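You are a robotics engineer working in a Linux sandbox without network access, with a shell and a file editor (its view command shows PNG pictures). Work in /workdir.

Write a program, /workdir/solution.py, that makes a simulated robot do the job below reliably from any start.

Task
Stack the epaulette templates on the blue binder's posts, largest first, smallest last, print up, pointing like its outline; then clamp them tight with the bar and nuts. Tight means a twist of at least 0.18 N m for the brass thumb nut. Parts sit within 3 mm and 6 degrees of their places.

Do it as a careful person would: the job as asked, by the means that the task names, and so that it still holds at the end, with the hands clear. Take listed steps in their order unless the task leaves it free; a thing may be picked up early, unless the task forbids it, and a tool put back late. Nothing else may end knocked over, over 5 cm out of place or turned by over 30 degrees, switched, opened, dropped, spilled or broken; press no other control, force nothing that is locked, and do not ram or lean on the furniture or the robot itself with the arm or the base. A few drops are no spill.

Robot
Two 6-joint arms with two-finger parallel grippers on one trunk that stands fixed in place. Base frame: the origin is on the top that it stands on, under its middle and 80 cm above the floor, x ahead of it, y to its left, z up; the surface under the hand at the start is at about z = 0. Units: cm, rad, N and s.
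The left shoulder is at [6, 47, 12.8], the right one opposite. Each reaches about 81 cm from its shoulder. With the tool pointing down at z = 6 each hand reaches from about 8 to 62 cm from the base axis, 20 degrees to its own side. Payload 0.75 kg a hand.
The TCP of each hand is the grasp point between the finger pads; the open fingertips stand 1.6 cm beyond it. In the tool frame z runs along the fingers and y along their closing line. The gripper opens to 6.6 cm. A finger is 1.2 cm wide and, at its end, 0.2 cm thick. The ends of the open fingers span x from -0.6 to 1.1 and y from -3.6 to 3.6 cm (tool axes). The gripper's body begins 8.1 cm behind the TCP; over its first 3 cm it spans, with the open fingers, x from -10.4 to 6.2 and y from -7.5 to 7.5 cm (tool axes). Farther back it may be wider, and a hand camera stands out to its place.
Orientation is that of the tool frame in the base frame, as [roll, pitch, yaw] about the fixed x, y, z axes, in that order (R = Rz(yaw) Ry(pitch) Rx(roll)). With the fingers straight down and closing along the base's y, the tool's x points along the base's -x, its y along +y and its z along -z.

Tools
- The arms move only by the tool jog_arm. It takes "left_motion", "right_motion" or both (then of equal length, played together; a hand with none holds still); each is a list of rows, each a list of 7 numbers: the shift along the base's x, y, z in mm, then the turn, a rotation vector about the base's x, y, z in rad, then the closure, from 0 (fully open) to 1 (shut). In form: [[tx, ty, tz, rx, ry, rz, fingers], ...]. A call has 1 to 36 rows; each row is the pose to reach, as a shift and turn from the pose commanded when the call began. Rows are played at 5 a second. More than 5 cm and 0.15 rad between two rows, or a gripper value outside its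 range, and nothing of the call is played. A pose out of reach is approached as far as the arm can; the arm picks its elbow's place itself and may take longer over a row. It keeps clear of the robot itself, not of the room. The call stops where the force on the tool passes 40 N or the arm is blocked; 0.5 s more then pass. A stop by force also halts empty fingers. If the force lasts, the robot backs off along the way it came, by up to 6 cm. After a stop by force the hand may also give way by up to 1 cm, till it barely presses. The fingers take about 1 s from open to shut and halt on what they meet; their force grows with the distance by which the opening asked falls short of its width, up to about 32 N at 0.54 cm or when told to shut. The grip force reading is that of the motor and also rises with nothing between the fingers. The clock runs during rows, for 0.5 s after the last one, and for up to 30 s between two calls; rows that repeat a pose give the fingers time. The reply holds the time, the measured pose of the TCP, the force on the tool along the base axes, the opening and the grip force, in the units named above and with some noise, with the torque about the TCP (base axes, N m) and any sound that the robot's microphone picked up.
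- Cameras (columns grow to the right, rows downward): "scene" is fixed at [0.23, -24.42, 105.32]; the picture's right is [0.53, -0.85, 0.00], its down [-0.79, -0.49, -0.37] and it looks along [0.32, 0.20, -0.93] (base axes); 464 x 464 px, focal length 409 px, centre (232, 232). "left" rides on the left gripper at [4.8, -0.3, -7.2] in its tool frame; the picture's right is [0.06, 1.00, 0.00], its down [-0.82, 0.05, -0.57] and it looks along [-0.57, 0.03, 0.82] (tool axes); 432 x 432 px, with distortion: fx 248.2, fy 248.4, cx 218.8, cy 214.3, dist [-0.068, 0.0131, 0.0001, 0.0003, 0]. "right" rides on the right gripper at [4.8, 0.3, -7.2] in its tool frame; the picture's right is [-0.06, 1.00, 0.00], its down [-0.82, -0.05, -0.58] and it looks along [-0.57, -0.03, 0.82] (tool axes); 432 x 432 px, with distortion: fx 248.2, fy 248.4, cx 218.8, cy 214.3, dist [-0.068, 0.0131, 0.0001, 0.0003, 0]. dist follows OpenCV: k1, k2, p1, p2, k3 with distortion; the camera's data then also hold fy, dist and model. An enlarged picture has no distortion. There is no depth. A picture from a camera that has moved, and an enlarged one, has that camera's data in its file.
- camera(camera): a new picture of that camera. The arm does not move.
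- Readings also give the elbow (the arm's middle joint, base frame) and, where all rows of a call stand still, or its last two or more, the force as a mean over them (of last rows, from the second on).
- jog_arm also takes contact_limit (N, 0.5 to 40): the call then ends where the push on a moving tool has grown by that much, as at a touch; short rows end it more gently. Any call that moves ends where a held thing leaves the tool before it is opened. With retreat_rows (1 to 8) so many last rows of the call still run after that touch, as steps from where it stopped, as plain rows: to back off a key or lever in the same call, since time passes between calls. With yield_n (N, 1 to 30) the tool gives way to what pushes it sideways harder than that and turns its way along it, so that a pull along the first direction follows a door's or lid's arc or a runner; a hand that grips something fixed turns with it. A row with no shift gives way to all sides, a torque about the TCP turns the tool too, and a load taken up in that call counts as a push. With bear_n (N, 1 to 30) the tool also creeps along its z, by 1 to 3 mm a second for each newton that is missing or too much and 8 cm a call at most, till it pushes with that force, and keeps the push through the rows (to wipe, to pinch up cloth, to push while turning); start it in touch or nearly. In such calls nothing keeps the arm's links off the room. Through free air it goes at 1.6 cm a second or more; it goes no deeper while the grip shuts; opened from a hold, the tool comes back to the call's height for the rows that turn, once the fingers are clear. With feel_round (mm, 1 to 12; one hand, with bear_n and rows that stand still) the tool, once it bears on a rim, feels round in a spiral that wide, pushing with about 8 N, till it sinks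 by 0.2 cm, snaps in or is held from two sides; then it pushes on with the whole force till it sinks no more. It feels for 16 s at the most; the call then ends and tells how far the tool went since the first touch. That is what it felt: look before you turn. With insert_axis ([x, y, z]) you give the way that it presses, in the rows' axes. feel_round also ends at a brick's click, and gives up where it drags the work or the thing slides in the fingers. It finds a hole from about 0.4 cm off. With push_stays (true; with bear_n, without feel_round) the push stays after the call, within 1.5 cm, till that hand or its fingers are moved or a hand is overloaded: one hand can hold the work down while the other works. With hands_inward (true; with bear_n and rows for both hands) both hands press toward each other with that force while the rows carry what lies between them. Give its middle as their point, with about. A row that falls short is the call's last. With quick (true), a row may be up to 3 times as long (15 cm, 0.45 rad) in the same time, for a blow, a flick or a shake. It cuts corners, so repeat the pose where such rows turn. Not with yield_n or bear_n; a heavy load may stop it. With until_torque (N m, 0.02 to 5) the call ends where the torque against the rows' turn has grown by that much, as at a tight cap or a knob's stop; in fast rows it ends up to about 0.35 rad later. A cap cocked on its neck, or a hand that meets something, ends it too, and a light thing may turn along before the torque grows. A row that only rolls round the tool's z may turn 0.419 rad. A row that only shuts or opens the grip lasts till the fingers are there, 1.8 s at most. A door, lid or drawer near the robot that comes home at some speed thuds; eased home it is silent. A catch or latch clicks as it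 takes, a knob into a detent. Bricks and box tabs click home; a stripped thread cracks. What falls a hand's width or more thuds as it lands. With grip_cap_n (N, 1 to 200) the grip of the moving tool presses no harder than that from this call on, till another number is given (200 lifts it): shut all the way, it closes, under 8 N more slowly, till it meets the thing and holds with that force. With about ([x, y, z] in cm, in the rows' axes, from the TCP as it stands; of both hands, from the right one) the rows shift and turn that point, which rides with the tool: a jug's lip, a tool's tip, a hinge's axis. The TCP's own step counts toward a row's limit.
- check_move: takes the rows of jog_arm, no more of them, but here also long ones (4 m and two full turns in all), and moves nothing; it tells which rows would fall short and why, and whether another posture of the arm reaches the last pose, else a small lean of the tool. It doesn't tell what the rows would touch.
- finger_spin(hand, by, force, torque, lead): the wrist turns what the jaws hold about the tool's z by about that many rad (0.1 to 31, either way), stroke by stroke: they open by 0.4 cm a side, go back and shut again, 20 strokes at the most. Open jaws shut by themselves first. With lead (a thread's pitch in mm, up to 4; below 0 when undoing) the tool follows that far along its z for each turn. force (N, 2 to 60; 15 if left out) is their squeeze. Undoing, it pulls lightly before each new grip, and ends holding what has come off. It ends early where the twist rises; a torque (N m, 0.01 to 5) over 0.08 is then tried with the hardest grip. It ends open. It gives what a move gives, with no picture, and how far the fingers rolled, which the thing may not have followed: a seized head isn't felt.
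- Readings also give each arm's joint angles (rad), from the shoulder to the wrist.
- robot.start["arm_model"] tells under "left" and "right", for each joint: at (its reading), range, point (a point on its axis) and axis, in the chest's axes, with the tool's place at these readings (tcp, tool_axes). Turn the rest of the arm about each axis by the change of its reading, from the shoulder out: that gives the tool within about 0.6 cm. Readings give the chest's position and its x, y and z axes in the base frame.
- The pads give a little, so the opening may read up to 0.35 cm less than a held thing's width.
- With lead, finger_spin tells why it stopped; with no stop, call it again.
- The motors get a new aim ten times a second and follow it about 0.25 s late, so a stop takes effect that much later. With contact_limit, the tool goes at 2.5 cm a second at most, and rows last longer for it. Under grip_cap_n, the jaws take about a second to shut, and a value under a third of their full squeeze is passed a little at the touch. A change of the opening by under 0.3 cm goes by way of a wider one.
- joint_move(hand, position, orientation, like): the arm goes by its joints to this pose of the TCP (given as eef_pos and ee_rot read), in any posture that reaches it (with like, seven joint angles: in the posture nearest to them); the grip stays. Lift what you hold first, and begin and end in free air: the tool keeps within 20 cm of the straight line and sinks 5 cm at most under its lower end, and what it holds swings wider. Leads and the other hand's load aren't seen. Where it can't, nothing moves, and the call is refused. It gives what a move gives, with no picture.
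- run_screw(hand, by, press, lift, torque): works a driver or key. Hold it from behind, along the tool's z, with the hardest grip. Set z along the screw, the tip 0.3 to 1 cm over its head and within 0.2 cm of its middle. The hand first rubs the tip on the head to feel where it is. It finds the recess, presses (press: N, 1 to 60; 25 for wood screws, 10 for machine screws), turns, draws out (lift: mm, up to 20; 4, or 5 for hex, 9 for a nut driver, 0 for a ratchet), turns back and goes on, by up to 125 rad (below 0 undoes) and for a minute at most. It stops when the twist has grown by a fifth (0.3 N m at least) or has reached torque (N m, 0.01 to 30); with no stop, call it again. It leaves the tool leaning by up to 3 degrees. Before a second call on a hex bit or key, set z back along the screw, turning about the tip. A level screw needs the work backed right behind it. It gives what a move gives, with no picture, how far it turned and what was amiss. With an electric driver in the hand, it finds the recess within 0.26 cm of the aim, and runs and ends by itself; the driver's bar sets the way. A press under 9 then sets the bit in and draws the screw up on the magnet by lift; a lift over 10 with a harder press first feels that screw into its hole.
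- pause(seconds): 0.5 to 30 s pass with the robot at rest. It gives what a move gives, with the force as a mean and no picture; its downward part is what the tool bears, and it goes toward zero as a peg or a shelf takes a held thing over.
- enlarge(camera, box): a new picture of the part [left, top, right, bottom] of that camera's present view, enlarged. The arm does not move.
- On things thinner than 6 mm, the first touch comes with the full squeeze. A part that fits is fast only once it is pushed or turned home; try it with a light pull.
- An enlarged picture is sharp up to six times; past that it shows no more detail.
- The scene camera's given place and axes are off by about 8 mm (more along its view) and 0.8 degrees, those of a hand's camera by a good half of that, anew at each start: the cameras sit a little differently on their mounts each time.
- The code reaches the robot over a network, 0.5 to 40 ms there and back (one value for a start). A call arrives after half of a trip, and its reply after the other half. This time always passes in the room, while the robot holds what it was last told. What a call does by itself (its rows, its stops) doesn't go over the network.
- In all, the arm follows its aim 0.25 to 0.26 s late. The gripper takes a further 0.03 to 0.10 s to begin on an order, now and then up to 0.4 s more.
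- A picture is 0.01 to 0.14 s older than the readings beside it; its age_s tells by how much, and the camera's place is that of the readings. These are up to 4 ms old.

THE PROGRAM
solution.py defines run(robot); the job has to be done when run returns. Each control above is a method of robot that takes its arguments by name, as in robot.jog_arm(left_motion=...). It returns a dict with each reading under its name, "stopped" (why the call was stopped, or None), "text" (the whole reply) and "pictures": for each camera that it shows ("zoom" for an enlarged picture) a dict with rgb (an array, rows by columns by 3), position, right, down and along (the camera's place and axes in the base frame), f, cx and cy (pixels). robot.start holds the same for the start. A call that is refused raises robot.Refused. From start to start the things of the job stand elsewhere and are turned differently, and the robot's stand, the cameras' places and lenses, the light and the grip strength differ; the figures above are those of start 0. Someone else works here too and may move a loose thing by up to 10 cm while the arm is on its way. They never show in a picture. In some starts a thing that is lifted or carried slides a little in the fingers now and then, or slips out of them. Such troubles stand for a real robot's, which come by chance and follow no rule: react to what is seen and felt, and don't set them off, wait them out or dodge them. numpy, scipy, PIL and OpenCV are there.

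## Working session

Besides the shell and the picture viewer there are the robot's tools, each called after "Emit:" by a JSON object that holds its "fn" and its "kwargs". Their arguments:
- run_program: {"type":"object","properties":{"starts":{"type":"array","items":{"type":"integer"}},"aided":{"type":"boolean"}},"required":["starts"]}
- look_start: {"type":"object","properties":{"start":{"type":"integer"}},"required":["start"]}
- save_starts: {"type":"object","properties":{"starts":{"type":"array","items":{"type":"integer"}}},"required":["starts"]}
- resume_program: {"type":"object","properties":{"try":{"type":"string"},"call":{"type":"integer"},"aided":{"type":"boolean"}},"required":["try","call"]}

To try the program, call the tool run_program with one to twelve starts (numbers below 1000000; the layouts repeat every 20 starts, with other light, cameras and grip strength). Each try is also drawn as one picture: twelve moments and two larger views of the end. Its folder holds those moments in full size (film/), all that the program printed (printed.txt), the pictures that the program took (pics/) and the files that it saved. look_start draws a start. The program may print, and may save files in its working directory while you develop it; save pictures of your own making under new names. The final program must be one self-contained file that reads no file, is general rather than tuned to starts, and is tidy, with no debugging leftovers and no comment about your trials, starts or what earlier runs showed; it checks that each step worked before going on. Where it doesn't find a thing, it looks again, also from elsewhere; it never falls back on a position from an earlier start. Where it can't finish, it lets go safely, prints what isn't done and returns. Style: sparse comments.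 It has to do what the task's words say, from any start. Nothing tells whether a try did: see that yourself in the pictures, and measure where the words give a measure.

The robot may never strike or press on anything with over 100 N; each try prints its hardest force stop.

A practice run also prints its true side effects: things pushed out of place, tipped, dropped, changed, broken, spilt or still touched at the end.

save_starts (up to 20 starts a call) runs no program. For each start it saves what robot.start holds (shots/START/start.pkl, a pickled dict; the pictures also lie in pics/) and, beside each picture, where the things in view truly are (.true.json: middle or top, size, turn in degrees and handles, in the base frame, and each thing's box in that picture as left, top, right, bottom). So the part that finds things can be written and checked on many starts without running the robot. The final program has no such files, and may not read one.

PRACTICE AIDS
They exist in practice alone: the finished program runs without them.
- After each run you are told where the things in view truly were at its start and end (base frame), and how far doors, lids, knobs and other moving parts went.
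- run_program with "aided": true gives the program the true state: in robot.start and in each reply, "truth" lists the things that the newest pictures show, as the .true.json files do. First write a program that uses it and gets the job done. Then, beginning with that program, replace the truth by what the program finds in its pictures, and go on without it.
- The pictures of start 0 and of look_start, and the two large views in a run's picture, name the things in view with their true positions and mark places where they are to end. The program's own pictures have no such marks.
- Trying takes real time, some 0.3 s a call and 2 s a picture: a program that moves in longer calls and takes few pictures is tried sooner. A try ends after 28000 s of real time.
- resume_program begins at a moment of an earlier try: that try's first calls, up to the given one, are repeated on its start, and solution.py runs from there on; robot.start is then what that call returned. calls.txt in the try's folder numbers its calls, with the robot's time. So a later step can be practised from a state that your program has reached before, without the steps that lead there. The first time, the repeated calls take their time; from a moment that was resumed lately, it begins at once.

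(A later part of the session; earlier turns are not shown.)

```bash
cd /workdir && cat src/f_job.py
```

```text
# ---------------------------------------------------------------- the work place

class Spot:
    """Where a part was seen. Only a close look tells the templates' sizes apart for sure."""

    def __init__(self, shape, pose, sure=False):
        self.shape, self.pose, self.sure = shape, pose, sure


class Bench:
    """The arms, the cameras and what they have found."""

    def __init__(self, robot):
        self.arms = [Arm(robot, "left"), Arm(robot, "right")]
        self.scene = SceneCamera(robot)
        self.calibration, self.busy, self.taken_from = None, None, None
        self.spots, self.stacked, self.capped = [], [], []

    @property
    def binder(self):
        return self.calibration.binder()

    @property
    def top(self):
        return PLATE_Z + sum(shape.thickness for shape in self.stacked)

    def on_posts(self, z):
        return self.binder.raised(z - PLATE_Z)

    def post(self, side):
        return self.on_posts(POST_Z)((side * HOLE_X, 0, 0))

    def stack_corners(self):
        heights = np.cumsum([shape.thickness for shape in self.stacked])
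        return self.binder([(*corner, z) for shape, z in zip(self.stacked, heights) for corner in shape.corners])

    def travel(self, arm, pose, rest=0):
        """Goes to the pose, over the posts where the way is long."""
        here = arm.tool
        if norm((pose.p - here.p)[:2]) > 3 or norm(pose.minus(here)[3:]) > 0.4:
            height = max(POST_Z + 4.0, min(pose.p[2], here.p[2]))
            for via in (here, pose):
                above = arm.above(via, height)
                if above.p[2] > via.p[2] + 0.8:
                    arm.go(above)
        arm.go(pose, rest=rest)

    def park(self, arm, wide=False):
        if wide:
            self.travel(arm, Pose((30, 52 * arm.sign, 25), DOWN))
        else:
            self.travel(arm, Pose((28, 44 * arm.sign, 19), pointing_down(np.pi / 2 * arm.sign)))
        if self.busy is arm:
            self.busy = None

    def take_turn(self, arm):
        if self.busy not in (None, arm):
            self.park(self.busy)
        self.busy = arm
        if arm.adrift:
            arm.anchor()

    def can_come_down(self, arm, pose):
        self.take_turn(arm)
        return arm.clears_body(pose)

    def clear_view(self):
        for arm in self.arms:
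            if arm.tool.p[1] * arm.sign < 50:
                self.park(arm, wide=True)

    def overlook(self, point, distance):
        """Brings an open hand to that distance from the point, with its camera above it."""
        arms = sorted(self.arms, key=lambda arm: norm(point - arm.pivots[1]) - 4 * (arm is self.busy))
        for lean, arm, spin in product((0.3, 0.15, 0.45, 0.6), arms, (0, 1, -1, 2, -2, 2.7, -2.7)):
            axes = arm.facing(point, spin, lean)
            pose = Pose(point - distance * axes[:, 2], axes)
            if arm.reaches(pose):
                self.take_turn(arm)
                arm.closure = 0.0
                self.travel(arm, pose, rest=3)
                return arm
        raise Trouble(f"no hand reaches over {np.round(point)}")

    def let_go(self):
        """Frees the busy hand and lifts it. What it still holds goes back where it was taken from."""
        arm = self.busy
        if arm is None:
            return
        if self.taken_from is not None:
            arm.grip(0, rest=3)
            if arm.width > 1:
                try:
                    self.travel(arm, self.taken_from.raised(1.5), rest=1)
                    arm.go(self.taken_from.raised(0.3), step=0.5, rest=1)
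                except Trouble:
                    pass
            self.taken_from = None
        if arm.closure == 1 and arm.width > 1:
            arm.grip(arm.width + 1.4)
        arm.move(arm.above(arm.tool, POST_Z + 4.5))

    def find_binder(self):
        for _ in range(3):
            self.clear_view()
            score, pose = self.scene.look().match(PLATE, (35, 0), np.array([27, 42]), [PLATE_Z],
                                                  np.radians(np.arange(0, 180, 4)), 4)[0]
            if score > 0.45:
                view = self.scene.enlarge(pose.p, 11)
                yaws = np.r_[around(pose.yaw, 0.09, 7), around(pose.yaw + np.pi, 0.09, 7)]
                score, pose = view.match(OUTLINE, pose.p, 1.5, [PLATE_Z], yaws)[0]
                print("binder", score, pose.p, np.degrees(pose.yaw))  #DBG
                if score > 0.3:
                    return pose
        raise Trouble("the binder was not found")

    def sight_binder(self, arm, reach=0.0, moved=False):
        """Looks at the binder's outline and refines the calibration with it."""
        view, guess = arm.look(), self.binder
        plate = copy(view)
        if self.stacked:
            plate.clear = view.clear.copy()
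            plate.hide(self.stack_corners())
        fit = plate.fit(OUTLINE, guess)
        if reach > 0 or not fit.good(0.6):
            heights = around(PLATE_Z, 3.6, 13) if reach > 3 else around(PLATE_Z, 1.2, 5)
            guess = view.match(OUTLINE, guess.p, reach or 3, heights, around(guess.yaw, 0.2, 15))[0][1]
            fit = plate.fit(OUTLINE, plate.fit(OUTLINE, guess, (0.8, 0.08), (12, 9, 6)).pose)
        print(f"  binder {arm.side} {fit.support:.2f} {fit.seen:.2f}", mm(fit.pose.minus(self.binder)))  #DBG
        miss = fit.pose.minus(self.binder)
        found = fit.good(0.6) and (reach > 0 or (abs(miss[2]) < 0.5 and norm(miss[3:5]) < 0.06))
        if found:
            if moved or (self.stacked and norm(miss[:2]) > 0.3):
                self.calibration.loosen()
            self.calibration.add_binder(arm, view, fit)
        return view, found

    def sight_fingers(self, arm):
        """Refines the camera's place on the hand, which is least sure along its view."""
        view = arm.look()
        view.clear[3:-3, 3:-3] = 1
        guesses = [Pose(arm.tool.p + d * view.pose.R[:, 2], arm.tool.R) for d in (0, -1, 1, -2, 2, -3, 3)]
        fit = view.best_fit(Fingers(arm.width), guesses, (0.5, 0.004), (24, 16, 10, 6, 4, 2.5, 2))
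        print(f"  fingers {fit.support:.2f}", mm(fit.pose.minus(arm.tool)))  #DBG
        if fit.good(0.6):
            self.calibration.add_fingers(arm, view, fit)
        return fit.good(0.6)

    def calibrate(self, arm):
        """Looks at the binder from several sides, and from close by once it has been found."""
        self.take_turn(arm)
        arm.closure, sightings, finger_sightings = 0.0, 0, 0
        for height, spin, lean in 2 * [(15, 0, 0.45), (12, -1.3, 0.3), (11.5, -0.6, 0.0), (10.5, 0, 0.3)]:
            for lean in np.arange(lean, 0.81, 0.05):
                axes = pointing_down(arm.sign * np.pi / 2, lean) @ turn(-arm.sign * spin * UP)
                pose = Pose((*self.binder.p[:2], height if sightings else 15), axes)
                if arm.reaches(pose):
                    break
            self.travel(arm, pose, rest=4)
            if finger_sightings < 2:
                finger_sightings += self.sight_fingers(arm)
            sightings += self.sight_binder(arm, 1.5 if sightings else 6.0)[1]
            if sightings == 4:
                break
        if sightings < 2:
            raise Trouble(f"the {arm.side} hand's camera does not find the binder")
        print("  errors", np.degrees(arm.error[:6]).round(1), arm.error[16:19].round(2), self.binder.p.round(2), np.degrees(self.binder.yaw).round(1))  #DBG

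    def prepare(self):
        for arm in self.arms:
            arm.anchor()
        first = self.find_binder()
        self.calibration = Calibration(self.arms, first)
        for arm in self.arms:
            self.calibrate(arm)
        self.scene.shift = self.binder.p - first.p

    def note(self, shape, pose, sure=False):
        """Keeps a sighting, unless a surer one stands for the same thing."""
        same = [spot for spot in self.spots if norm((spot.pose.p - pose.p)[:2]) < 2.0]
        if sure or not any(spot.sure for spot in same):
            print("  noted", shape.name, pose.p, f"{np.degrees(pose.yaw):.0f} {np.degrees(pose.tilt):.0f}", sure) if not same or sure else 0  #DBG
            self.spots = [spot for spot in self.spots if spot not in same] + [Spot(shape, pose, sure)]

    def note_all(self, view, shape, centre, reach, close=False):
        """Notes the parts of the shape's kind that the view shows, but for those on the binder."""
        if shape is NUT:
            found, done = spot_nuts(view, centre, reach), [self.post(side) for side in self.capped]
        else:
            found = spot_flat_parts(view, centre, reach, *[(1.3, 2.1), (0.5, 0.08)] * close)
            done = [self.binder.p] * bool(self.stacked)
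        for other, fit in found:
            if all(norm((fit.pose.p - place)[:2]) > 3 for place in done):
                self.note(other, fit.pose, close and fit.good(0.85))

    def survey(self, shape):
        """Searches the table with the scene camera."""
        self.clear_view()
        for centre in TABLE_TILES:
            view = self.scene.enlarge(centre, TILE_REACH + 6)
            if view is not None:
                self.note_all(view, shape, centre, TILE_REACH)

    def scan(self, shape, centre):
        """Searches a part of the table with a hand's camera."""
        try:
            arm = self.overlook(np.r_[centre, BOARD_Z], 15)
        except Trouble:
            return
        self.note_all(arm.look(), shape, centre, 13, True)

    def likeliest(self, shape):
        def doubt(spot):
            if spot.shape is shape:
                return -spot.sure
            if spot.sure or shape not in TEMPLATES or spot.shape not in TEMPLATES:
                return np.inf
            return abs(TEMPLATES.index(spot.shape) - TEMPLATES.index(shape) + 0.2)

        return min((spot for spot in self.spots if doubt(spot) < 2.5), key=doubt, default=None)

    def candidates(self, shape):
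        """The spots where the part may lie. When they run out, the table is searched again."""
        scans = [partial(self.scan, centre=centre) for centre in CLOSE_TILES]
        for search in [None, self.survey] + scans + [self.survey]:
            if search:
                search(shape)
            for _ in range(8):
                spot = self.likeliest(shape)
                if spot is None:
                    break
                self.spots.remove(spot)
                yield spot
        raise Lost(f"the {shape.name} was not found")

    def grasp(self, arm, shape, pose, up=UP):
        """Sets the open fingers down round a part and shuts them."""
        arm.settle(Pose(pose.p + 0.4 * up, pose.R), 0.3, 2)
        arm.settle(pose, 0.12, 3)
        print("  at grasp", mm(arm.tool.minus(pose)), arm.force)  #DBG
        self.taken_from = arm.tool
        arm.grip(0, grip_cap_n=200)
        print("  width", arm.width, shape.width, arm.reply[arm.side + "_finger_force"])  #DBG
        if abs(arm.width - shape.width) > 0.6:
            raise Trouble(f"the fingers missed the {shape.name}")

    def release(self, arm):
        arm.grip(arm.width + 1.5)
        self.taken_from = None

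    def lower_past(self, arm, touching, point, lever, gaps):
        """Lowers the hand past the pose where what it holds could come to rest on the posts."""
        options = dict(point=point, weights=(1, 1, 1, 3, 3, lever))
        arm.settle(touching.raised(0.4), 0.1, 3, **options)
        for gap in gaps:
            arm.step(touching.raised(gap), pressing=gap < 0, **options)
            print(f"  gap {gap}", mm((arm.tool @ Pose(point)).minus(touching.raised(gap) @ Pose(point))), arm.force)  #DBG
```

```bash
cd /workdir && cat src/g_flats.py
```

```text
# ---------------------------------------------------------------- templates and bar

def lowest(shape, place):
    return place(shape.underside)[:, 2].min()


def is_fallen(shape, place):
    """Whether the part lies askew, or not on pads."""
    return place.tilt > 0.02 or abs(lowest(shape, place) - PAD_Z) > 0.5


def finger_gap(shape, place):
    return 0.45 if is_fallen(shape, place) else 0.75


def squeezed(shape, place):
    """The pose in which a part is taken: less rolled about its low edge, which lets both fingers reach its sides."""
    roll = Rotation.from_matrix(place.R).as_euler("xyz")[0]
    edge = np.array([0, -np.sign(roll) * shape.width / 2, -shape.thickness])
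    return place @ Pose(edge, turn((np.clip(0.75 * roll, -0.45, 0.45) - roll, 0, 0))) @ Pose(-edge)


def flat_grasp(shape, place, x, flip, lean):
    """Tool pose in the part's frame: tips across its width, past its lower face where there is room.

    A template creeps out of the grip when a corner of the fingertips bears on its edge.
    """
    axes, slant = pointing_down(flip * np.pi, lean), TIP_HALF * abs(np.sin(lean))
    out = shape.width / 2 + finger_gap(shape, place) + TIP_THICKNESS
    ground = lowest(shape, place) if is_fallen(shape, place) else BOARD_Z
    room = place([(x, y, -shape.thickness) for y in (-out, out)])[:, 2].min() - ground
    past = min(-0.15 if shape is BAR else np.clip(2 * slant - 0.02, 0.25, 0.54), max(room - 0.1, min(room, 0)))
    return Pose((x, 0, slant - shape.thickness - past) - axes @ (TIP_X, 0, TIP_Z), axes)


class Stacker:
    """Puts the templates and the bar on the posts."""

    def __init__(self, bench):
        self.bench, self.labels, self.homes = bench, {}, {}
        self.way, self.failures, self.fallen_tries = None, Counter(), Counter()

    def plan(self, shape, place, goal=None, offsets=(0,)):
        """The arm and grasp, as upright as may be, that reach both the part and its goal, by default the posts."""
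        bench, place = self.bench, squeezed(shape, place)
        arms = sorted(bench.arms, key=lambda arm: norm(place.p - arm.pivots[1]))
        leans = (0.0,) * bool(goal) + (0.15, 0.25, 0.35, 0.45, 0.55, 0.65)
        goal = goal or bench.binder
        ends = place, place.raised(7), goal, goal.raised(POST_Z + 2.5 - goal.p[2])
        for outward, x, arm, lean in product((False, True), offsets, arms, leans):
            flip = (arm.sign * np.sin(goal.yaw) < 0) != outward
            grasp = flat_grasp(shape, place, x - 0.4 * (shape is not BAR), flip, lean)
            self.way = shape, arm, outward, lean, x, len(offsets)
            if (self.failures[self.way] < 2 and arm.reaches(*[end @ grasp for end in ends])
                    and bench.can_come_down(arm, place @ grasp)):
                print("  plan", arm.side, outward, lean, x) if outward or lean != 0.15 else 0  #DBG
                return arm, grasp
        raise OutOfReach(f"the {shape.name} is out of reach")

    def aligned(self, shape, pose):
        """The pose with noise in its tilt dropped, and the bar's ends named as at the binder."""
        if shape is BAR and np.cos(pose.yaw - self.bench.binder.yaw) < 0:
            pose = pose @ level(0, 0, 0, np.pi)
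        return level(*pose.p, pose.yaw) if pose.tilt < 0.04 else pose

    def sight(self, view, shape, guess, reach):
        """The shape and pose of what lies near the guess; the shape is None where nothing does."""
        slack = (0.4, 0.04)
        if guess.p[2] > self.bench.top and norm((guess.p - self.bench.binder.p)[:2]) < 4:
            found, fit = shape, view.best_fit(shape.mark, [guess], slack)
        else:
            rises = np.array([0, -0.8, 0.6] if reach > 2 else [0])
            pose = match_near(view, shape, guess, reach, rises, around(0, 0.12, 9))[1]
            found, fit = identify(view, [BAR] if shape is BAR else TEMPLATES, pose, guess.p[2] + rises, slack)
            if not fit.good(0.9):
                askew = fit_askew(view, shape, pose)
                print(f"  level {found.name} {fit.support:.2f} askew {askew.support:.2f}")  #DBG
                if askew.good(max(fit.support + 0.08, 0.75)):
                    found, fit = shape, askew
        print(f"  sight {found.name} {fit.support:.2f} {fit.seen:.2f}", fit.pose.p.round(2), np.degrees([fit.pose.yaw, fit.pose.tilt]).round(1))  #DBG
        return found if fit.good() else None, self.aligned(found, fit.pose)

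    def locate(self, shape):
        """Finds the part with a hand's camera."""
        bench = self.bench
        for spot in bench.candidates(shape):
            guess = spot.pose if spot.sure else level(*spot.pose.p[:2], PAD_Z + shape.thickness, spot.pose.yaw)
            guess = self.aligned(spot.shape, guess)
            try:
                arm, grasp = self.plan(shape, guess)
                arm.closure = 0.0
                bench.travel(arm, guess.raised(7) @ grasp, rest=3)
            except OutOfReach:
                arm = bench.overlook(guess.p, 9)
            view = arm.look()
            found, place = self.sight(view, shape, guess, 2.5)
            if found is shape:
                return place
            if found:
                bench.note(found, place, True)
            else:
                bench.note_all(view, shape, guess.p, 12, True)

    def find_label(self, view, shape, pose, margin=0.3):
        return self.labels[shape].find(view, pose, np.array(margin)) if shape in self.labels else (0.0, pose)

    def take(self, shape, place, arm, grasp):
        """Grasps the part after a look from close by. Gives its pose in the hand."""
        bench = self.bench
        bench.take_turn(arm)
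        arm.aim_width(shape.width + 2 * finger_gap(shape, place))
        bench.travel(arm, squeezed(shape, place) @ Pose(1.5 * UP) @ grasp, rest=3)
        view = arm.look()
        found, place = self.sight(view, shape, place, 1.0)
        if found is not shape:
            raise Trouble(f"the {shape.name} is not where it was")
        if shape is not BAR:
            label = self.labels.setdefault(shape, Label(view, place))
            if label.ink.std() < 0.04 or label.find(view, place, 0.3)[0] < 0.6:
                raise Trouble(f"the {shape.name} does not show its print")
        place = squeezed(shape, place)
        bench.grasp(arm, shape, place @ grasp, place.R[:, 2])
        return arm.tool.inv() @ place

    def put_back(self, shape, place):
        """Lays a strayed part on its pads again, where the fingers can take it well."""
        bench, home = self.bench, self.homes[shape]
        arm, grasp = self.plan(shape, place, home, np.roll((0, 2, -2), -self.fallen_tries[shape]))
        self.fallen_tries[shape] += 1
        tool = home @ self.take(shape, place, arm, grasp).inv()
        arm.go(arm.above(arm.tool, POST_Z + 4.0), step=2.0)
        bench.travel(arm, tool.raised(1.2), rest=2)
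        arm.settle(tool.raised(0.25), 0.15, 3)
        bench.release(arm)
        arm.go(arm.tool.raised(2.5), step=1.5)
        bench.note(shape, home, True)
        self.fallen_tries[shape] = 0

    def pick(self, shape):
        place = self.locate(shape)
        if not is_fallen(shape, place):
            self.homes.setdefault(shape, place)
        stray = place.minus(self.homes.get(shape, place))
        if norm(stray[:3]) > 0.7 or norm(stray[3:]) > 0.1:
            with suppress(OutOfReach):
                self.put_back(shape, place)
                place = self.locate(shape)
        arm, grasp = self.plan(shape, place)
        return arm, self.take(shape, place, arm, grasp)

    def sight_held(self, arm, shape, hold):
        """The part's pose in the hand."""
        view, pose = arm.look(), arm.tool @ hold
        likeness, slid = self.find_label(view, shape, pose, (4.0, 0.3))
        known = likeness > 0.8
        if known and norm(slid.p - pose.p) > 0.15:
            pose = slid
        fit = fit_held(view, shape, pose, not known)
        print(f"  held {fit.support:.2f} {fit.seen:.2f}", mm(((arm.tool @ hold).inv() @ fit.pose).minus(Pose())), f"label {likeness:.2f}")  #DBG
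        if fit.good(0.5 if known else 0.6, 0.4):
            pose = fit.pose
        elif not known:
            raise Trouble(f"the {shape.name} is not seen in the hand")
        return arm.tool.inv() @ pose

    def tool_for(self, shape, hold, z):
        """The tool pose that centres the held part on the posts, with its lower face at height z."""
        return self.bench.on_posts(z + shape.thickness) @ hold.inv()

    def has_passed(self, arm, shape, hold, z):
        """Whether both holes are round the posts, with their lower rims below height z."""
        rims = self.bench.on_posts(z).inv()((arm.tool @ hold)([(x, 0, -shape.thickness) for x in (-HOLE_X, HOLE_X)]))
        print("  holes", rims.ravel())  #DBG
        return rims[:, 2].max() < 0 and np.abs(rims[:, :2] - [(-HOLE_X, 0), (HOLE_X, 0)]).max() < 0.5

    def pass_tips(self, arm, shape, hold):
        """Brings the holes over the posts' tips."""
        above = self.tool_for(shape, hold, POST_Z + 2.0)
        arm.go(arm.above(arm.tool, above.p[2]), step=2.0)
        arm.go(above)
        for shift in SEEKING:
            arm.go(self.tool_for(shape, hold, POST_Z + 1.2), step=1.0, rest=3)
            hold = self.sight_held(arm, shape, hold)
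            touching = self.tool_for(shape, hold, POST_Z).nudged(np.r_[shift, 0, 0, 0, 0])
            self.bench.lower_past(arm, touching, hold.p, HOLE_X, (0.0, -0.5, -1.0))
            hold = self.sight_held(arm, shape, hold)
            if self.has_passed(arm, shape, hold, POST_Z - 0.45):
                return hold
            arm.go(arm.tool.raised(1.5), step=0.8)
        raise Trouble(f"the {shape.name} does not go over the posts")

    def pass_shoulders(self, arm, shape, hold):
        """Works the holes onto the posts' shafts, which they fit closely."""
        for angles in np.radians([(90, 0), (45, 135), (0, 90), (135, 45)]):
            touching = self.tool_for(shape, hold, SHOULDER_Z)
            touching = touching.nudged(OFFSET())  #DBG
            self.bench.lower_past(arm, touching, hold.p, HOLE_X, (0.0, -0.45))
            for angle in angles:
                if not self.has_passed(arm, shape, hold, SHOULDER_Z - 0.25):
                    arm.wiggle(touching.raised(-0.45), self.bench.binder.R @ turn(angle * UP) @ (0.45, 0, 0))
                    print("  wiggle", mm(arm.tool.minus(touching)), arm.force)  #DBG
            hold = self.sight_held(arm, shape, hold)
            if self.has_passed(arm, shape, hold, SHOULDER_Z - 0.15):
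                return hold
        raise Trouble(f"the {shape.name} does not go down the posts")

    def set_down(self, arm, shape, hold):
        """Lets go just above the stack."""
        start = arm.tool
        ends = np.r_[hold([(x, 0, -shape.thickness) for x in (-HOLE_X, HOLE_X)]),
                     [(TIP_X + x, 0, TIP_Z) for x in (-TIP_HALF, TIP_HALF)]]
        depth = start(ends)[:, 2].min() - self.bench.top - 0.4
        for dz in np.linspace(0, depth, int(depth / 1.5) + 2)[1:] if depth > 0.1 else ():
            arm.go(start.raised(-dz), step=0.6, rest=1)
            print(f"  down {dz:.1f}", mm(arm.tool.minus(start.raised(-dz))), arm.force)  #DBG
        self.bench.release(arm)
        arm.go(arm.above(start, POST_Z + 4.0), step=1.5, rest=3)

    def is_seated(self, view, shape):
        """Whether the part lies on top of the stack, as told by its border or else by its label."""
        bench = self.bench

        def evidence(shape, z):
            pose = bench.on_posts(z)
            fit = view.fit(shape.mark, pose, (0.1, 0.1, 0.04, 0.004, 0.004, 0.02), (3, 2.5, 2))
            return fit.support * (fit.seen > 0.4), self.find_label(view, shape, pose)[0]

        border, label = evidence(shape, bench.top + shape.thickness)
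        old_border, old_label = evidence(bench.stacked[-1], bench.top) if bench.stacked else (0.0, 0.0)
        hanging = evidence(shape, SHOULDER_Z + shape.thickness)[1]
        print(f"  placed {border:.2f} {label:.2f} beneath {old_border:.2f} {old_label:.2f} hanging {hanging:.2f}")  #DBG
        if shape is not BAR and label < max(0.7, old_label):
            return False
        return border > max(0.6, old_border + 0.1) or label > max(0.85, hanging + 0.03)

    def find_hanging(self, view, shape):
        """The part's pose where it is caught on the posts, or None."""
        bench = self.bench
        heights = np.arange(POST_Z, bench.top + 0.7, -0.5) + shape.thickness
        guesses = [bench.on_posts(z + shape.thickness) for z in (SHOULDER_Z, POST_Z)]
        guesses += [pose for _, pose in view.match(shape, bench.binder.p, 4, heights, ALL_ROUND, 6, 3)]
        fit = view.best_fit(shape.mark, guesses, (0.5, 0.1))
        known = fit.good(0.75) if shape is BAR else fit.good(0.55) and self.find_label(view, shape, fit.pose)[0] > 0.75
        return fit.pose if known and fit.pose.p[2] > bench.top + shape.thickness + 0.3 else None

    def stack(self, shape):
        bench = self.bench
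        for _ in range(8):
            try:
                arm, hold = self.pick(shape)
                self.set_down(arm, shape, self.pass_shoulders(arm, shape, self.pass_tips(arm, shape, hold)))
                if self.is_seated(bench.sight_binder(arm)[0], shape):
                    break
            except Lost:
                raise
            except Trouble as trouble:
                print("TROUBLE", trouble)  #DBG
                self.failures[self.way] += 1
                bench.let_go()
            view, _ = bench.sight_binder(bench.overlook(bench.on_posts(POST_Z).p, 4.5))
            if self.is_seated(view, shape):
                break
            hanging = self.find_hanging(view, shape)
            if hanging:
                bench.note(shape, hanging, True)
            else:
                bench.survey(shape)
        else:
            raise Trouble(f"the {shape.name} is not on the posts")
        bench.stacked.append(shape)
```

```bash
cd /workdir && cat src/h_nuts.py
```

```text
# ---------------------------------------------------------------- nuts

NUT_OPENING = NUT.width + 1.5
STROKE = 2.7
SEAT_TWIST, TIGHT_TWIST, SURE_TWIST, AIMED_TWIST = 0.11, 0.18, 0.235, 0.29
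SPINS = np.linspace(-2.75, 2.75, 23)


def nut_grasp(yaw, lean):
    """Tool pose in the nut's frame: the pads' middle on its axis, the tips just clear of what it lies on."""
    axes = pointing_down(yaw, lean)
    depth = NUT_HEIGHT - 0.35 - 0.45 * np.cos(lean) - TIP_HALF * abs(np.sin(lean))
    return Pose(-depth * UP - axes @ (0.28, 0, TIP_Z - 0.45), axes)


class Clamper:
    """Puts the nuts on the posts and screws them down."""

    def __init__(self, bench):
        self.bench = bench

    def clears_binder(self, tool):
        """Whether the open fingers and the gripper's body stay off the posts and the stack."""
        bench = self.bench
        rings = [bench.post(side) + circle_edges(0, NUT_RADIUS, 6, 0.6)[0] for side in (-1, 1)]
        x, y, z = tool.inv()(np.concatenate([bench.stack_corners()] + rings)).T
        rise = TIP_Z - z
        in_body = (z < -6) & (x > -11.5) & (x < 8) & (np.abs(y) < 8.5)
        in_fingers = (rise > 0) & (np.abs(x - TIP_X) < 0.8 + 0.3 * rise) & (np.abs(y) < 2.6 + 0.5 * rise)
        return not np.any(in_body | in_fingers)

    def turn_at_post(self, arm, post, hold):
        """The pose for the held nut just touching the post that needs the least roll, or None."""
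        looking = (hold.inv() @ Pose(R=DOWN)).yaw
        for spin in sorted(SPINS, key=lambda spin: abs(spin - arm.spin)):
            yaw = Pose(R=arm.facing(post, spin) @ DOWN).yaw - looking
            nut = level(*(post + NUT_HEIGHT * UP), yaw)
            if arm.reaches(*[nut.raised(dz) @ hold.inv() for dz in (-1, 2.5)]):
                return nut
        return None

    def plan(self, view, nut, post):
        """The most upright grasp with bare ground under the fingers that also reaches the post."""
        bench, options = self.bench, []
        ground = nut((0, 0, -NUT_HEIGHT))
        paths = np.array([(x, side * y, 0) for x in (-0.5, 0, 0.5) for side in (-1, 1) for y in np.arange(1.6, 2.9, 0.2)])
        for yaw in ALL_ROUND[::3]:
            heading = (nut @ nut_grasp(yaw, 0) @ Pose(R=DOWN)).yaw
            clutter = roughness(view, level(*ground, heading)(paths)).mean()
            for arm, lean in product(bench.arms, (0.0, 0.15, 0.3, 0.42, 0.55, -0.2, -0.4)):
                grasp = nut_grasp(yaw, lean)
                tool = nut @ grasp
                slant = (tool @ Pose(R=DOWN)).tilt
                if slant < 0.6 and arm.span(tool.raised(2.2)) < MAX_SPAN:
                    cost = slant + 0.3 * abs(lean) + 0.2 * (lean < 0) + 3 * abs(tool.R[2, 1]) + 6 * clutter
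                    cost += 0.02 * norm(tool.minus(arm.tool)[3:]) + 0.15 * (arm is not bench.busy)
                    options.append((cost, arm, lean, grasp))
        gets_there = {}
        for _, arm, lean, grasp in sorted(options, key=lambda option: option[0]):
            tool = nut @ grasp
            if gets_there.get((arm, lean), True) and self.clears_binder(tool) and arm.reaches(tool, tool.raised(2.2)):
                gets_there[arm, lean] = self.turn_at_post(arm, post, grasp.inv()) is not None
                if gets_there[arm, lean] and bench.can_come_down(arm, tool):
                    print("  plan", arm.side, lean, round(_, 2))  #DBG
                    return arm, grasp
        raise Trouble("the nut is out of reach")

    def locate(self):
        """Finds a loose nut with a hand's camera."""
        bench = self.bench
        for spot in bench.candidates(NUT):
            view = bench.overlook(spot.pose.p, max(POST_Z + 4 - spot.pose.p[2], 4)).look()
            heights = (spot.pose.p[2],) if spot.sure and spot.pose.p[2] > 3 else NUT_HEIGHTS
            fits = [fit for _, fit in spot_nuts(view, spot.pose.p, 11, heights)
                    if all(norm((fit.pose.p - bench.post(side))[:2]) > 2 for side in bench.capped)]
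            for fit in fits:  #DBG
                print(f"  nut {fit.support:.2f} {fit.seen:.2f}", fit.pose.p, round(np.degrees(fit.pose.tilt)))  #DBG
            if fits:
                pose = min(fits, key=lambda fit: norm(fit.pose.p - spot.pose.p)).pose
                bench.spots = [spot for spot in bench.spots if norm(spot.pose.p - pose.p) > 2]
                return view, pose if pose.tilt > 0.3 else Pose(pose.p)

    def pick(self, side):
        bench = self.bench
        view, nut = self.locate()
        arm, grasp = self.plan(view, nut, bench.post(side))
        bench.take_turn(arm)
        arm.aim_width(NUT_OPENING)
        bench.travel(arm, (nut @ grasp).raised(2.2), rest=3)
        guesses = [nut.nudged(np.r_[3 * shift, 0, 0, 0, 0]) for shift in SEEKING]
        guesses += [Pose(view.slid_to(nut.p, z), nut.R) for z in NUT_HEIGHTS]
        tilt = 0.15 if nut.tilt else 0.003
        view = arm.look()
        fit = fit_nut(view, guesses, (0.3, 0.3, 0.02 + tilt, tilt, tilt, 0.01))
        print(f"  near {fit.support:.2f} {fit.seen:.2f}", mm(fit.pose.minus(nut)))  #DBG
        if not (fit.good(0.62) and is_brass(view.colours(fit.pose(NUT.face)))):
            raise Trouble("the nut is not where it was")
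        bench.grasp(arm, NUT, fit.pose @ grasp)
        return arm, arm.tool.inv() @ fit.pose

    def sight_held(self, arm, hold):
        """The nut's pose in the hand; only a clear change of its height or tilt is believed."""
        view, guess = arm.look(), arm.tool @ hold
        fit = fit_nut(view, [guess], (0.3, 0.3, 0.03, 0.003, 0.003, 0.01))
        if not fit.good(0.7):
            guesses = [arm.tool @ hold.nudged(np.array([x, 0, z, 0, pitch, 0]))
                       for pitch, x, z in product((0, -0.3, 0.3), (0, -0.4, 0.4), (0, 0.5))]
            slid = fit_nut(view, guesses, (0.3, 0.15))
            fit = slid if slid.support > fit.support + 0.12 else fit
        print(f"  held {fit.support:.2f} {fit.seen:.2f}", mm((arm.tool.inv() @ fit.pose).minus(hold)))  #DBG
        if not fit.good(0.5):
            raise Trouble("the nut is not seen in the hand")
        return arm.tool.inv() @ fit.pose

    def place(self, arm, hold, side):
        """Slips the nut over the post, down to where the thread begins."""
        bench = self.bench
        nut = self.turn_at_post(arm, bench.post(side), hold)
        if nut is None:
            raise Trouble("the hand cannot bring the nut to the post")
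        arm.go(arm.above(arm.tool, arm.tool.p[2] + 3), step=1.5)
        bench.travel(arm, nut.raised(2.4) @ hold.inv())
        for shift in SEEKING:
            arm.go(nut.raised(1.2) @ hold.inv(), step=1.0, rest=3)
            hold = self.sight_held(arm, hold)
            touching = nut.nudged(np.r_[shift, 0, 0, 0, 0]) @ hold.inv()
            bench.lower_past(arm, touching, hold((0, 0, -NUT_HEIGHT)), 0.5, (0.0, -0.5, -1.0))
            hold = self.sight_held(arm, hold)
            miss = arm.tool(hold.p) - nut.p
            print("  nut on post", miss)  #DBG
            if miss[2] < -0.45 and norm(miss[:2]) < 0.5:
                bench.release(arm)
                arm.go(arm.tool.raised(3), step=1.0, rest=3)
                return
            arm.go(arm.tool.raised(1.5), step=0.8)
        raise Trouble("the nut does not go over the post")

    def sight_on_post(self, arm, guess):
        """The camera's place and the middle of the nut's face as seen from it, or None."""
        view = arm.look()
        fit = fit_nut(view, [Pose(guess + (*(3 * shift), 0)) for shift in SEEKING])
        print(f"    on post {fit.support:.2f} {fit.seen:.2f}", fit.pose.p - guess)  #DBG
        return (view.pose.p, fit.pose.p) if fit.good(0.58) else None

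    def cap(self, side):
        """Gets a nut onto the post."""
        bench = self.bench
        for _ in range(6):
            try:
                arm, hold = self.pick(side)
                self.place(arm, hold, side)
            except Lost:
                raise
            except Trouble as trouble:
                print("TROUBLE", trouble)  #DBG
                arm = bench.busy
                bench.let_go()
                if arm is None or norm((arm.tool.p - bench.post(side))[:2]) > 3:
                    bench.spots = []
                    continue
                arm = bench.overlook(bench.post(side), 4.5)
            seen = self.sight_on_post(arm, bench.post(side) + 0.6 * UP)
            print("  capped", seen and seen[1] - bench.post(side))  #DBG
            if seen and norm((seen[1] - bench.post(side))[:2]) < 0.5 and seen[1][2] < POST_Z + 0.95:
                bench.capped.append(side)
                return
            if seen:
                bench.note(NUT, Pose(seen[1]), True)
        raise Trouble("a nut is not on its post")

    def turning_pose(self, arm, top, spin):
        """The tool upright on the nut's axis, its tips as low on the nut as keeps them clear of the bar."""
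        tips = max(top[2] - 1.1, self.bench.top + 0.55)
        return Pose((*top[:2], tips + TIP_Z), arm.facing(top, spin))

    def wind_back(self, arm, top):
        """Rolls the open hand back for a stroke. A look before and one after tell where the nut is."""
        first = self.sight_on_post(arm, top)
        if arm.roll(-STROKE - arm.spin, rest=3, until_torque=0.15):
            raise Trouble("the open fingers caught on something")
        sightings = [seen for seen in (first, self.sight_on_post(arm, top)) if seen]
        if not sightings:
            raise Trouble("the nut is not seen on its post")
        return merge(sightings)

    def centre(self, arm, top):
        goal = self.turning_pose(arm, top, arm.spin)
        point = goal.inv()(top)
        miss = arm.tool(point) - top
        if norm(miss[:2]) > 0.13 or abs(miss[2]) > 0.25:
            arm.settle(goal, 0.09, 3, point=point, weights=(1, 1, 0.5, 4, 4, 0))
            arm.relax()
        miss = arm.tool(point) - top
        print("  centre", top - self.bench.post(1 if norm(top - self.bench.post(1)) < 3 else -1), miss, round(np.degrees((arm.tool @ Pose(R=DOWN)).tilt), 1))  #DBG
        if norm(miss[:2]) > 0.35 or abs(miss[2]) > 0.45:
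            raise Trouble("the hand does not come to the nut's axis")

    def approach(self, arm, top):
        """Brings the open fingers round the nut, rolled back for a stroke."""
        arm.aim_width(NUT_OPENING)
        self.bench.travel(arm, self.turning_pose(arm, top, -STROKE + 1.3).raised(2.4))
        arm.anchor()
        arm.grip(NUT_OPENING, rest=2)
        top = self.wind_back(arm, top)
        goal = self.turning_pose(arm, top, -STROKE)
        arm.go(goal.raised(1.6), step=1.0, rest=1)
        arm.go(goal.raised(0.4), step=0.6, rest=1)
        self.centre(arm, top)
        return top

    def grip_nut(self, arm):
        arm.grip(0, grip_cap_n=200)
        if abs(arm.width - NUT.width) > 0.5:
            raise Trouble("the fingers missed the nut")

    def turn_to_seat(self, arm):
        """Turns in steps that get shorter as the twist grows. Gives the most that the nut bore."""
        idle = []
        for _ in range(4):
            arm.roll(0.03)
            idle.append(arm.twist)
        self.grip_nut(arm)
        twists, borne, spare, place = [0.0], 0.0, 14, arm.tool.p
        while arm.spin < STROKE and borne < AIMED_TWIST and spare > 0:
            free = len(twists) > 3 and twists[-1] < SEAT_TWIST and borne < TIGHT_TWIST
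            arm.expect_no(arm.roll(0.22 if free else 0.04))
            twists.append(arm.twist - np.mean(idle))
            borne = max(borne, np.mean(twists[-2:]))
            if borne < TIGHT_TWIST:
                place = arm.tool.p
            else:
                # Pads that slip round a tight nut work their way off it and drag the board along.
                spare -= 5 if borne > SURE_TWIST or norm(arm.tool.p - place) > 0.15 else 1
        print(f"  twists {borne:.2f} {np.mean(idle):.2f}", np.array(twists), arm.reply[arm.side + "_finger_force"], arm.force)  #DBG
        return borne

    def drive(self, arm, top):
        """Turns the nut stroke by stroke. Gives its place and the twist that it bore."""
        borne = 0.0
        for _ in range(12):
            if top[2] > self.bench.top + NUT_HEIGHT + 0.15:
                self.grip_nut(arm)
                arm.roll(STROKE - arm.spin, until_torque=SEAT_TWIST + 0.03)
            else:
                borne = self.turn_to_seat(arm)
            print(f"  stroke {arm.spin:.2f} twist {arm.twist:.2f}", arm.force, arm.tool.p - top, arm.adrift)  #DBG
            arm.grip(NUT_OPENING, rest=2)
            if arm.adrift or borne > TIGHT_TWIST or norm((arm.tool.p - top)[:2]) > 0.45:
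                break
            top = self.wind_back(arm, top)
            self.centre(arm, top)
        arm.go(arm.tool.raised(2.4), step=1.0)
        return top, borne

    def screw(self, side, seated=False):
        bench = self.bench
        top = bench.post(side) + (-0.2 if seated else 0.5) * UP
        arm = min(bench.arms, key=lambda arm: arm.span(self.turning_pose(arm, top, 0)) - 3 * (arm is bench.busy))
        for enough in np.linspace(SURE_TWIST, TIGHT_TWIST + 0.01, 6):
            try:
                bench.take_turn(arm)
                top, borne = self.drive(arm, self.approach(arm, top))
                if borne > enough:
                    return
            except Trouble as trouble:
                print("TROUBLE", trouble)  #DBG
                bench.let_go()
                bench.sight_binder(bench.overlook(bench.on_posts(POST_Z).p, 4.5), moved=True)
                top = np.r_[bench.post(side)[:2], top[2]]
        raise Trouble("a nut is not tight")


def run(robot):
    bench = Bench(robot)
    stacker, clamper = Stacker(bench), Clamper(bench)
    steps = [("find the binder", bench.prepare)]
    steps += [(f"stack the {shape.name}", partial(stacker.stack, shape)) for shape in TEMPLATES + [BAR]]
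    steps += [("put on the first nut", partial(clamper.cap, -1)), ("put on the second nut", partial(clamper.cap, 1)),
              ("tighten the first nut", partial(clamper.screw, -1)), ("tighten the second nut", partial(clamper.screw, 1)),
              ("check that the first nut is still tight", partial(clamper.screw, -1, True))]
    try:
        while steps:
            print("==", steps[0][0], max(arm.reply["t"] for arm in bench.arms))  #DBG
            steps[0][1]()
            steps.pop(0)
    except Trouble as trouble:
        print(f"Stopped: {trouble}. Not done: {', '.join(name for name, _ in steps)}.")
    try:
        bench.let_go()
        bench.clear_view()
    except Trouble as trouble:
        print(f"The hands could not be put aside: {trouble}.")
    bench.scene.enlarge(bench.binder.p, 9)  #DBG
```

```bash
cd /workdir && ls runs | tail -40 && cat dev/build.sh dev/tail.py dev/lib.py dev/sub.py
```

```text
018_start7
018_start9
019_start20
019_start21
019_start23
019_start24
019_start26
019_start28
019_start29
019_start33
019_start35
019_start36
019_start37
019_start39
020_start35
021_start35
022_start41
022_start43
022_start44
022_start45
022_start48
022_start49
022_start52
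022_start53
022_start54
022_start55
022_start58
022_start59
024_start45
024_start59
024_start60
024_start61
024_start62
024_start63
024_start64
024_start66
024_start69
024_start72
024_start74
024_start78
#!/bin/bash
cd /workdir
if [ "$1" = final ]; then cat src/*.py | grep -v '#DBG' > solution.py; else cat src/*.py $2 dev/tail.py > solution.py; fi
python3 -c "import ast;ast.parse(open('solution.py').read())"; date


# ---- development only
import pickle as _pk, traceback as _tb, builtins as _bi
np.set_printoptions(precision=2, suppress=True, linewidth=170)
_log = []
def mm(d): return (d * np.repeat([10, 57.3], 3)).round(1)
class _Rec:
    def __init__(s, r): s._r = r; s.start = r.start; s.Refused = r.Refused; s.n = 0
    def __getattr__(s, name):
        f = getattr(s._r, name)
        def g(**k):
            r = f(**k); s.n += 1
            _log.append(dict(kind='call', n=s.n, name=name, args=k, reply={a: b for a, b in r.items() if a != 'truth' or r.get('pictures')}))
            return r
        return g
_rec = None
_out = []
def print(*a):
    _out.append(f"[{_rec.n}] " + " ".join(str(x) for x in a))
_look = Arm.look
def _look2(self):
    v = _look(self); _log.append(dict(kind='view', n=_rec.n, side=self.side, pose=(v.pose.p, v.pose.R), tool=(self.tool.p, self.tool.R), width=self.width)); return v
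Arm.look = _look2
_run = run
def run(robot):
    global _rec
    _rec = _Rec(robot); _rec.now = robot.start
    if 'left' not in robot.start['pictures']:
        _rec.start = dict(robot.start, pictures={k: robot.camera(camera=k)['pictures'][k] for k in ('left', 'right', 'scene')})
    _log.append(dict(kind='start', reply=dict(_rec.start)))
    try:
        _run(_rec)
    except Exception:
        print(_tb.format_exc()); _bi.print('EXC', _tb.format_exc()[-300:])
    finally:
        _pk.dump(_log, open('log.pkl', 'wb')); open('out.txt', 'w').write("\n".join(_out) + "\n")
if 'OFFSET' not in globals():
    def OFFSET(): return np.zeros(6)
VERBOSE = False
import glob, pickle, json, sys, time
for _f in sorted(glob.glob('/workdir/src/*.py')):
    exec(compile(open(_f).read(), _f, 'exec'))
np.set_printoptions(precision=2, suppress=True, linewidth=170)
def OFFSET(): return np.zeros(6)
VERBOSE=False
def mm(d): return (d * np.repeat([10, 57.3], 3)).round(1)
def truth(s):
    return json.load(open(f'/workdir/shots/{s}/pics/000_scene.true.json'))['things']
_logs = {}
def log(run):
    if run not in _logs: _logs[run] = pickle.load(open(f'/workdir/runs/{run}/log.pkl', 'rb'))
    return _logs[run]
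def logged_view(run, n, hide=True):
    L = log(run); c = [e for e in L if e['kind'] == 'call' and e['n'] == n][0]; pic = list(c['reply']['pictures'].values())[0]
    vs = [e for e in L if e['kind'] == 'view' and e['n'] == n]
    if not vs: return View(pic)
    v = View(pic, Pose(*vs[0]['pose'])); v.tool = Pose(*vs[0]['tool']); v.width = vs[0]['width']
    if hide: v.hide_fingers(v.tool, v.width)
    return v
def face(view, pose, hx=7.5, hy=3.2, s=60):
    x, y = np.meshgrid(np.arange(-hx, hx, 1 / s), np.arange(hy, -hy, -1 / s))
    uv = view.project(pose(np.dstack([x, y, 0 * x]))).astype(np.float32)
    return cv2.remap(view.rgb, uv[..., 0], uv[..., 1], cv2.INTER_CUBIC).clip(0, 255).astype(np.uint8)[..., ::-1].copy()
def joint_history(run, side):
    class R: start = [e for e in log(run) if e['kind'] == 'start'][0]['reply']
    a = Arm(R, side); cmd = a.chain(a.q)[0]; qc = a.q.copy(); out = []
    for e in log(run):
        if e['kind'] == 'call' and side + '_motion' in e['args']:
            rows = np.array(e['args'][side + '_motion']); q0 = a.q.copy(); qc0 = qc.copy(); Q = []
            for r in rows:
                qc = a.solve(cmd.nudged(np.r_[r[:3] / 10, r[3:6]]), qc, a.chain); Q.append(qc)
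            cmd = cmd.nudged(np.r_[r[:3] / 10, r[3:6]]); a.read(e['reply'])
            out.append(dict(n=e['n'], q0=q0, q=a.q.copy(), c0=qc0, c=qc.copy(), C=np.array(Q), J=a.chain(a.q)[1], f=a.force))
            if e['reply']['stopped']: cmd = a.chain(a.q)[0]; qc = a.q.copy()
    return out
def scatter(x, y, title='', size=(260, 240), c=None):
    im = np.full((size[1], size[0], 3), 255, np.uint8); x = np.asarray(x, float); y = np.asarray(y, float)
    x0, x1, y0, y1 = x.min(), x.max() + 1e-9, y.min(), y.max() + 1e-9
    X = lambda v: int(8 + (v - x0) / (x1 - x0) * (size[0] - 16)); Y = lambda v: int(size[1] - 14 - (v - y0) / (y1 - y0) * (size[1] - 34))
    cv2.line(im, (X(0), 0), (X(0), size[1]), (200, 200, 200)); cv2.line(im, (0, Y(0)), (size[0], Y(0)), (200, 200, 200))
    for i, (a, b) in enumerate(zip(x, y)):
        t = 0 if c is None else (c[i] - min(c)) / (max(c) - min(c) + 1e-9); cv2.circle(im, (X(a), Y(b)), 2, (int(255 * (1 - t)), 0, int(255 * t)), -1)
    cv2.putText(im, f'{title} y {y0:.1f}..{y1:.1f}', (2, 12), 0, .42, (0, 0, 0)); cv2.putText(im, f'x {x0:.1f}..{x1:.1f}', (2, size[1] - 2), 0, .4, (0, 0, 0)); cv2.rectangle(im, (0, 0), size, (0, 0, 0)); return im
def overlay(view, items, zoom=2):
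    im = cv2.resize(view.rgb.clip(0, 255).astype(np.uint8)[..., ::-1], None, fx=zoom, fy=zoom, interpolation=cv2.INTER_CUBIC)
    for (shape, pose), c in zip(items, [(0, 0, 255), (0, 200, 0), (255, 0, 0), (255, 0, 255)] * 9):
        for u, v in (view.project(pose(shape.points)) + .5) * zoom - .5: cv2.circle(im, (int(round(u)), int(round(v))), 1, c, -1)
    return im
def sub(f, a, b):
    s=open('/workdir/src/'+f).read(); assert s.count(a)==1,(f,a,s.count(a)); open('/workdir/src/'+f,'w').write(s.replace(a,b))
```

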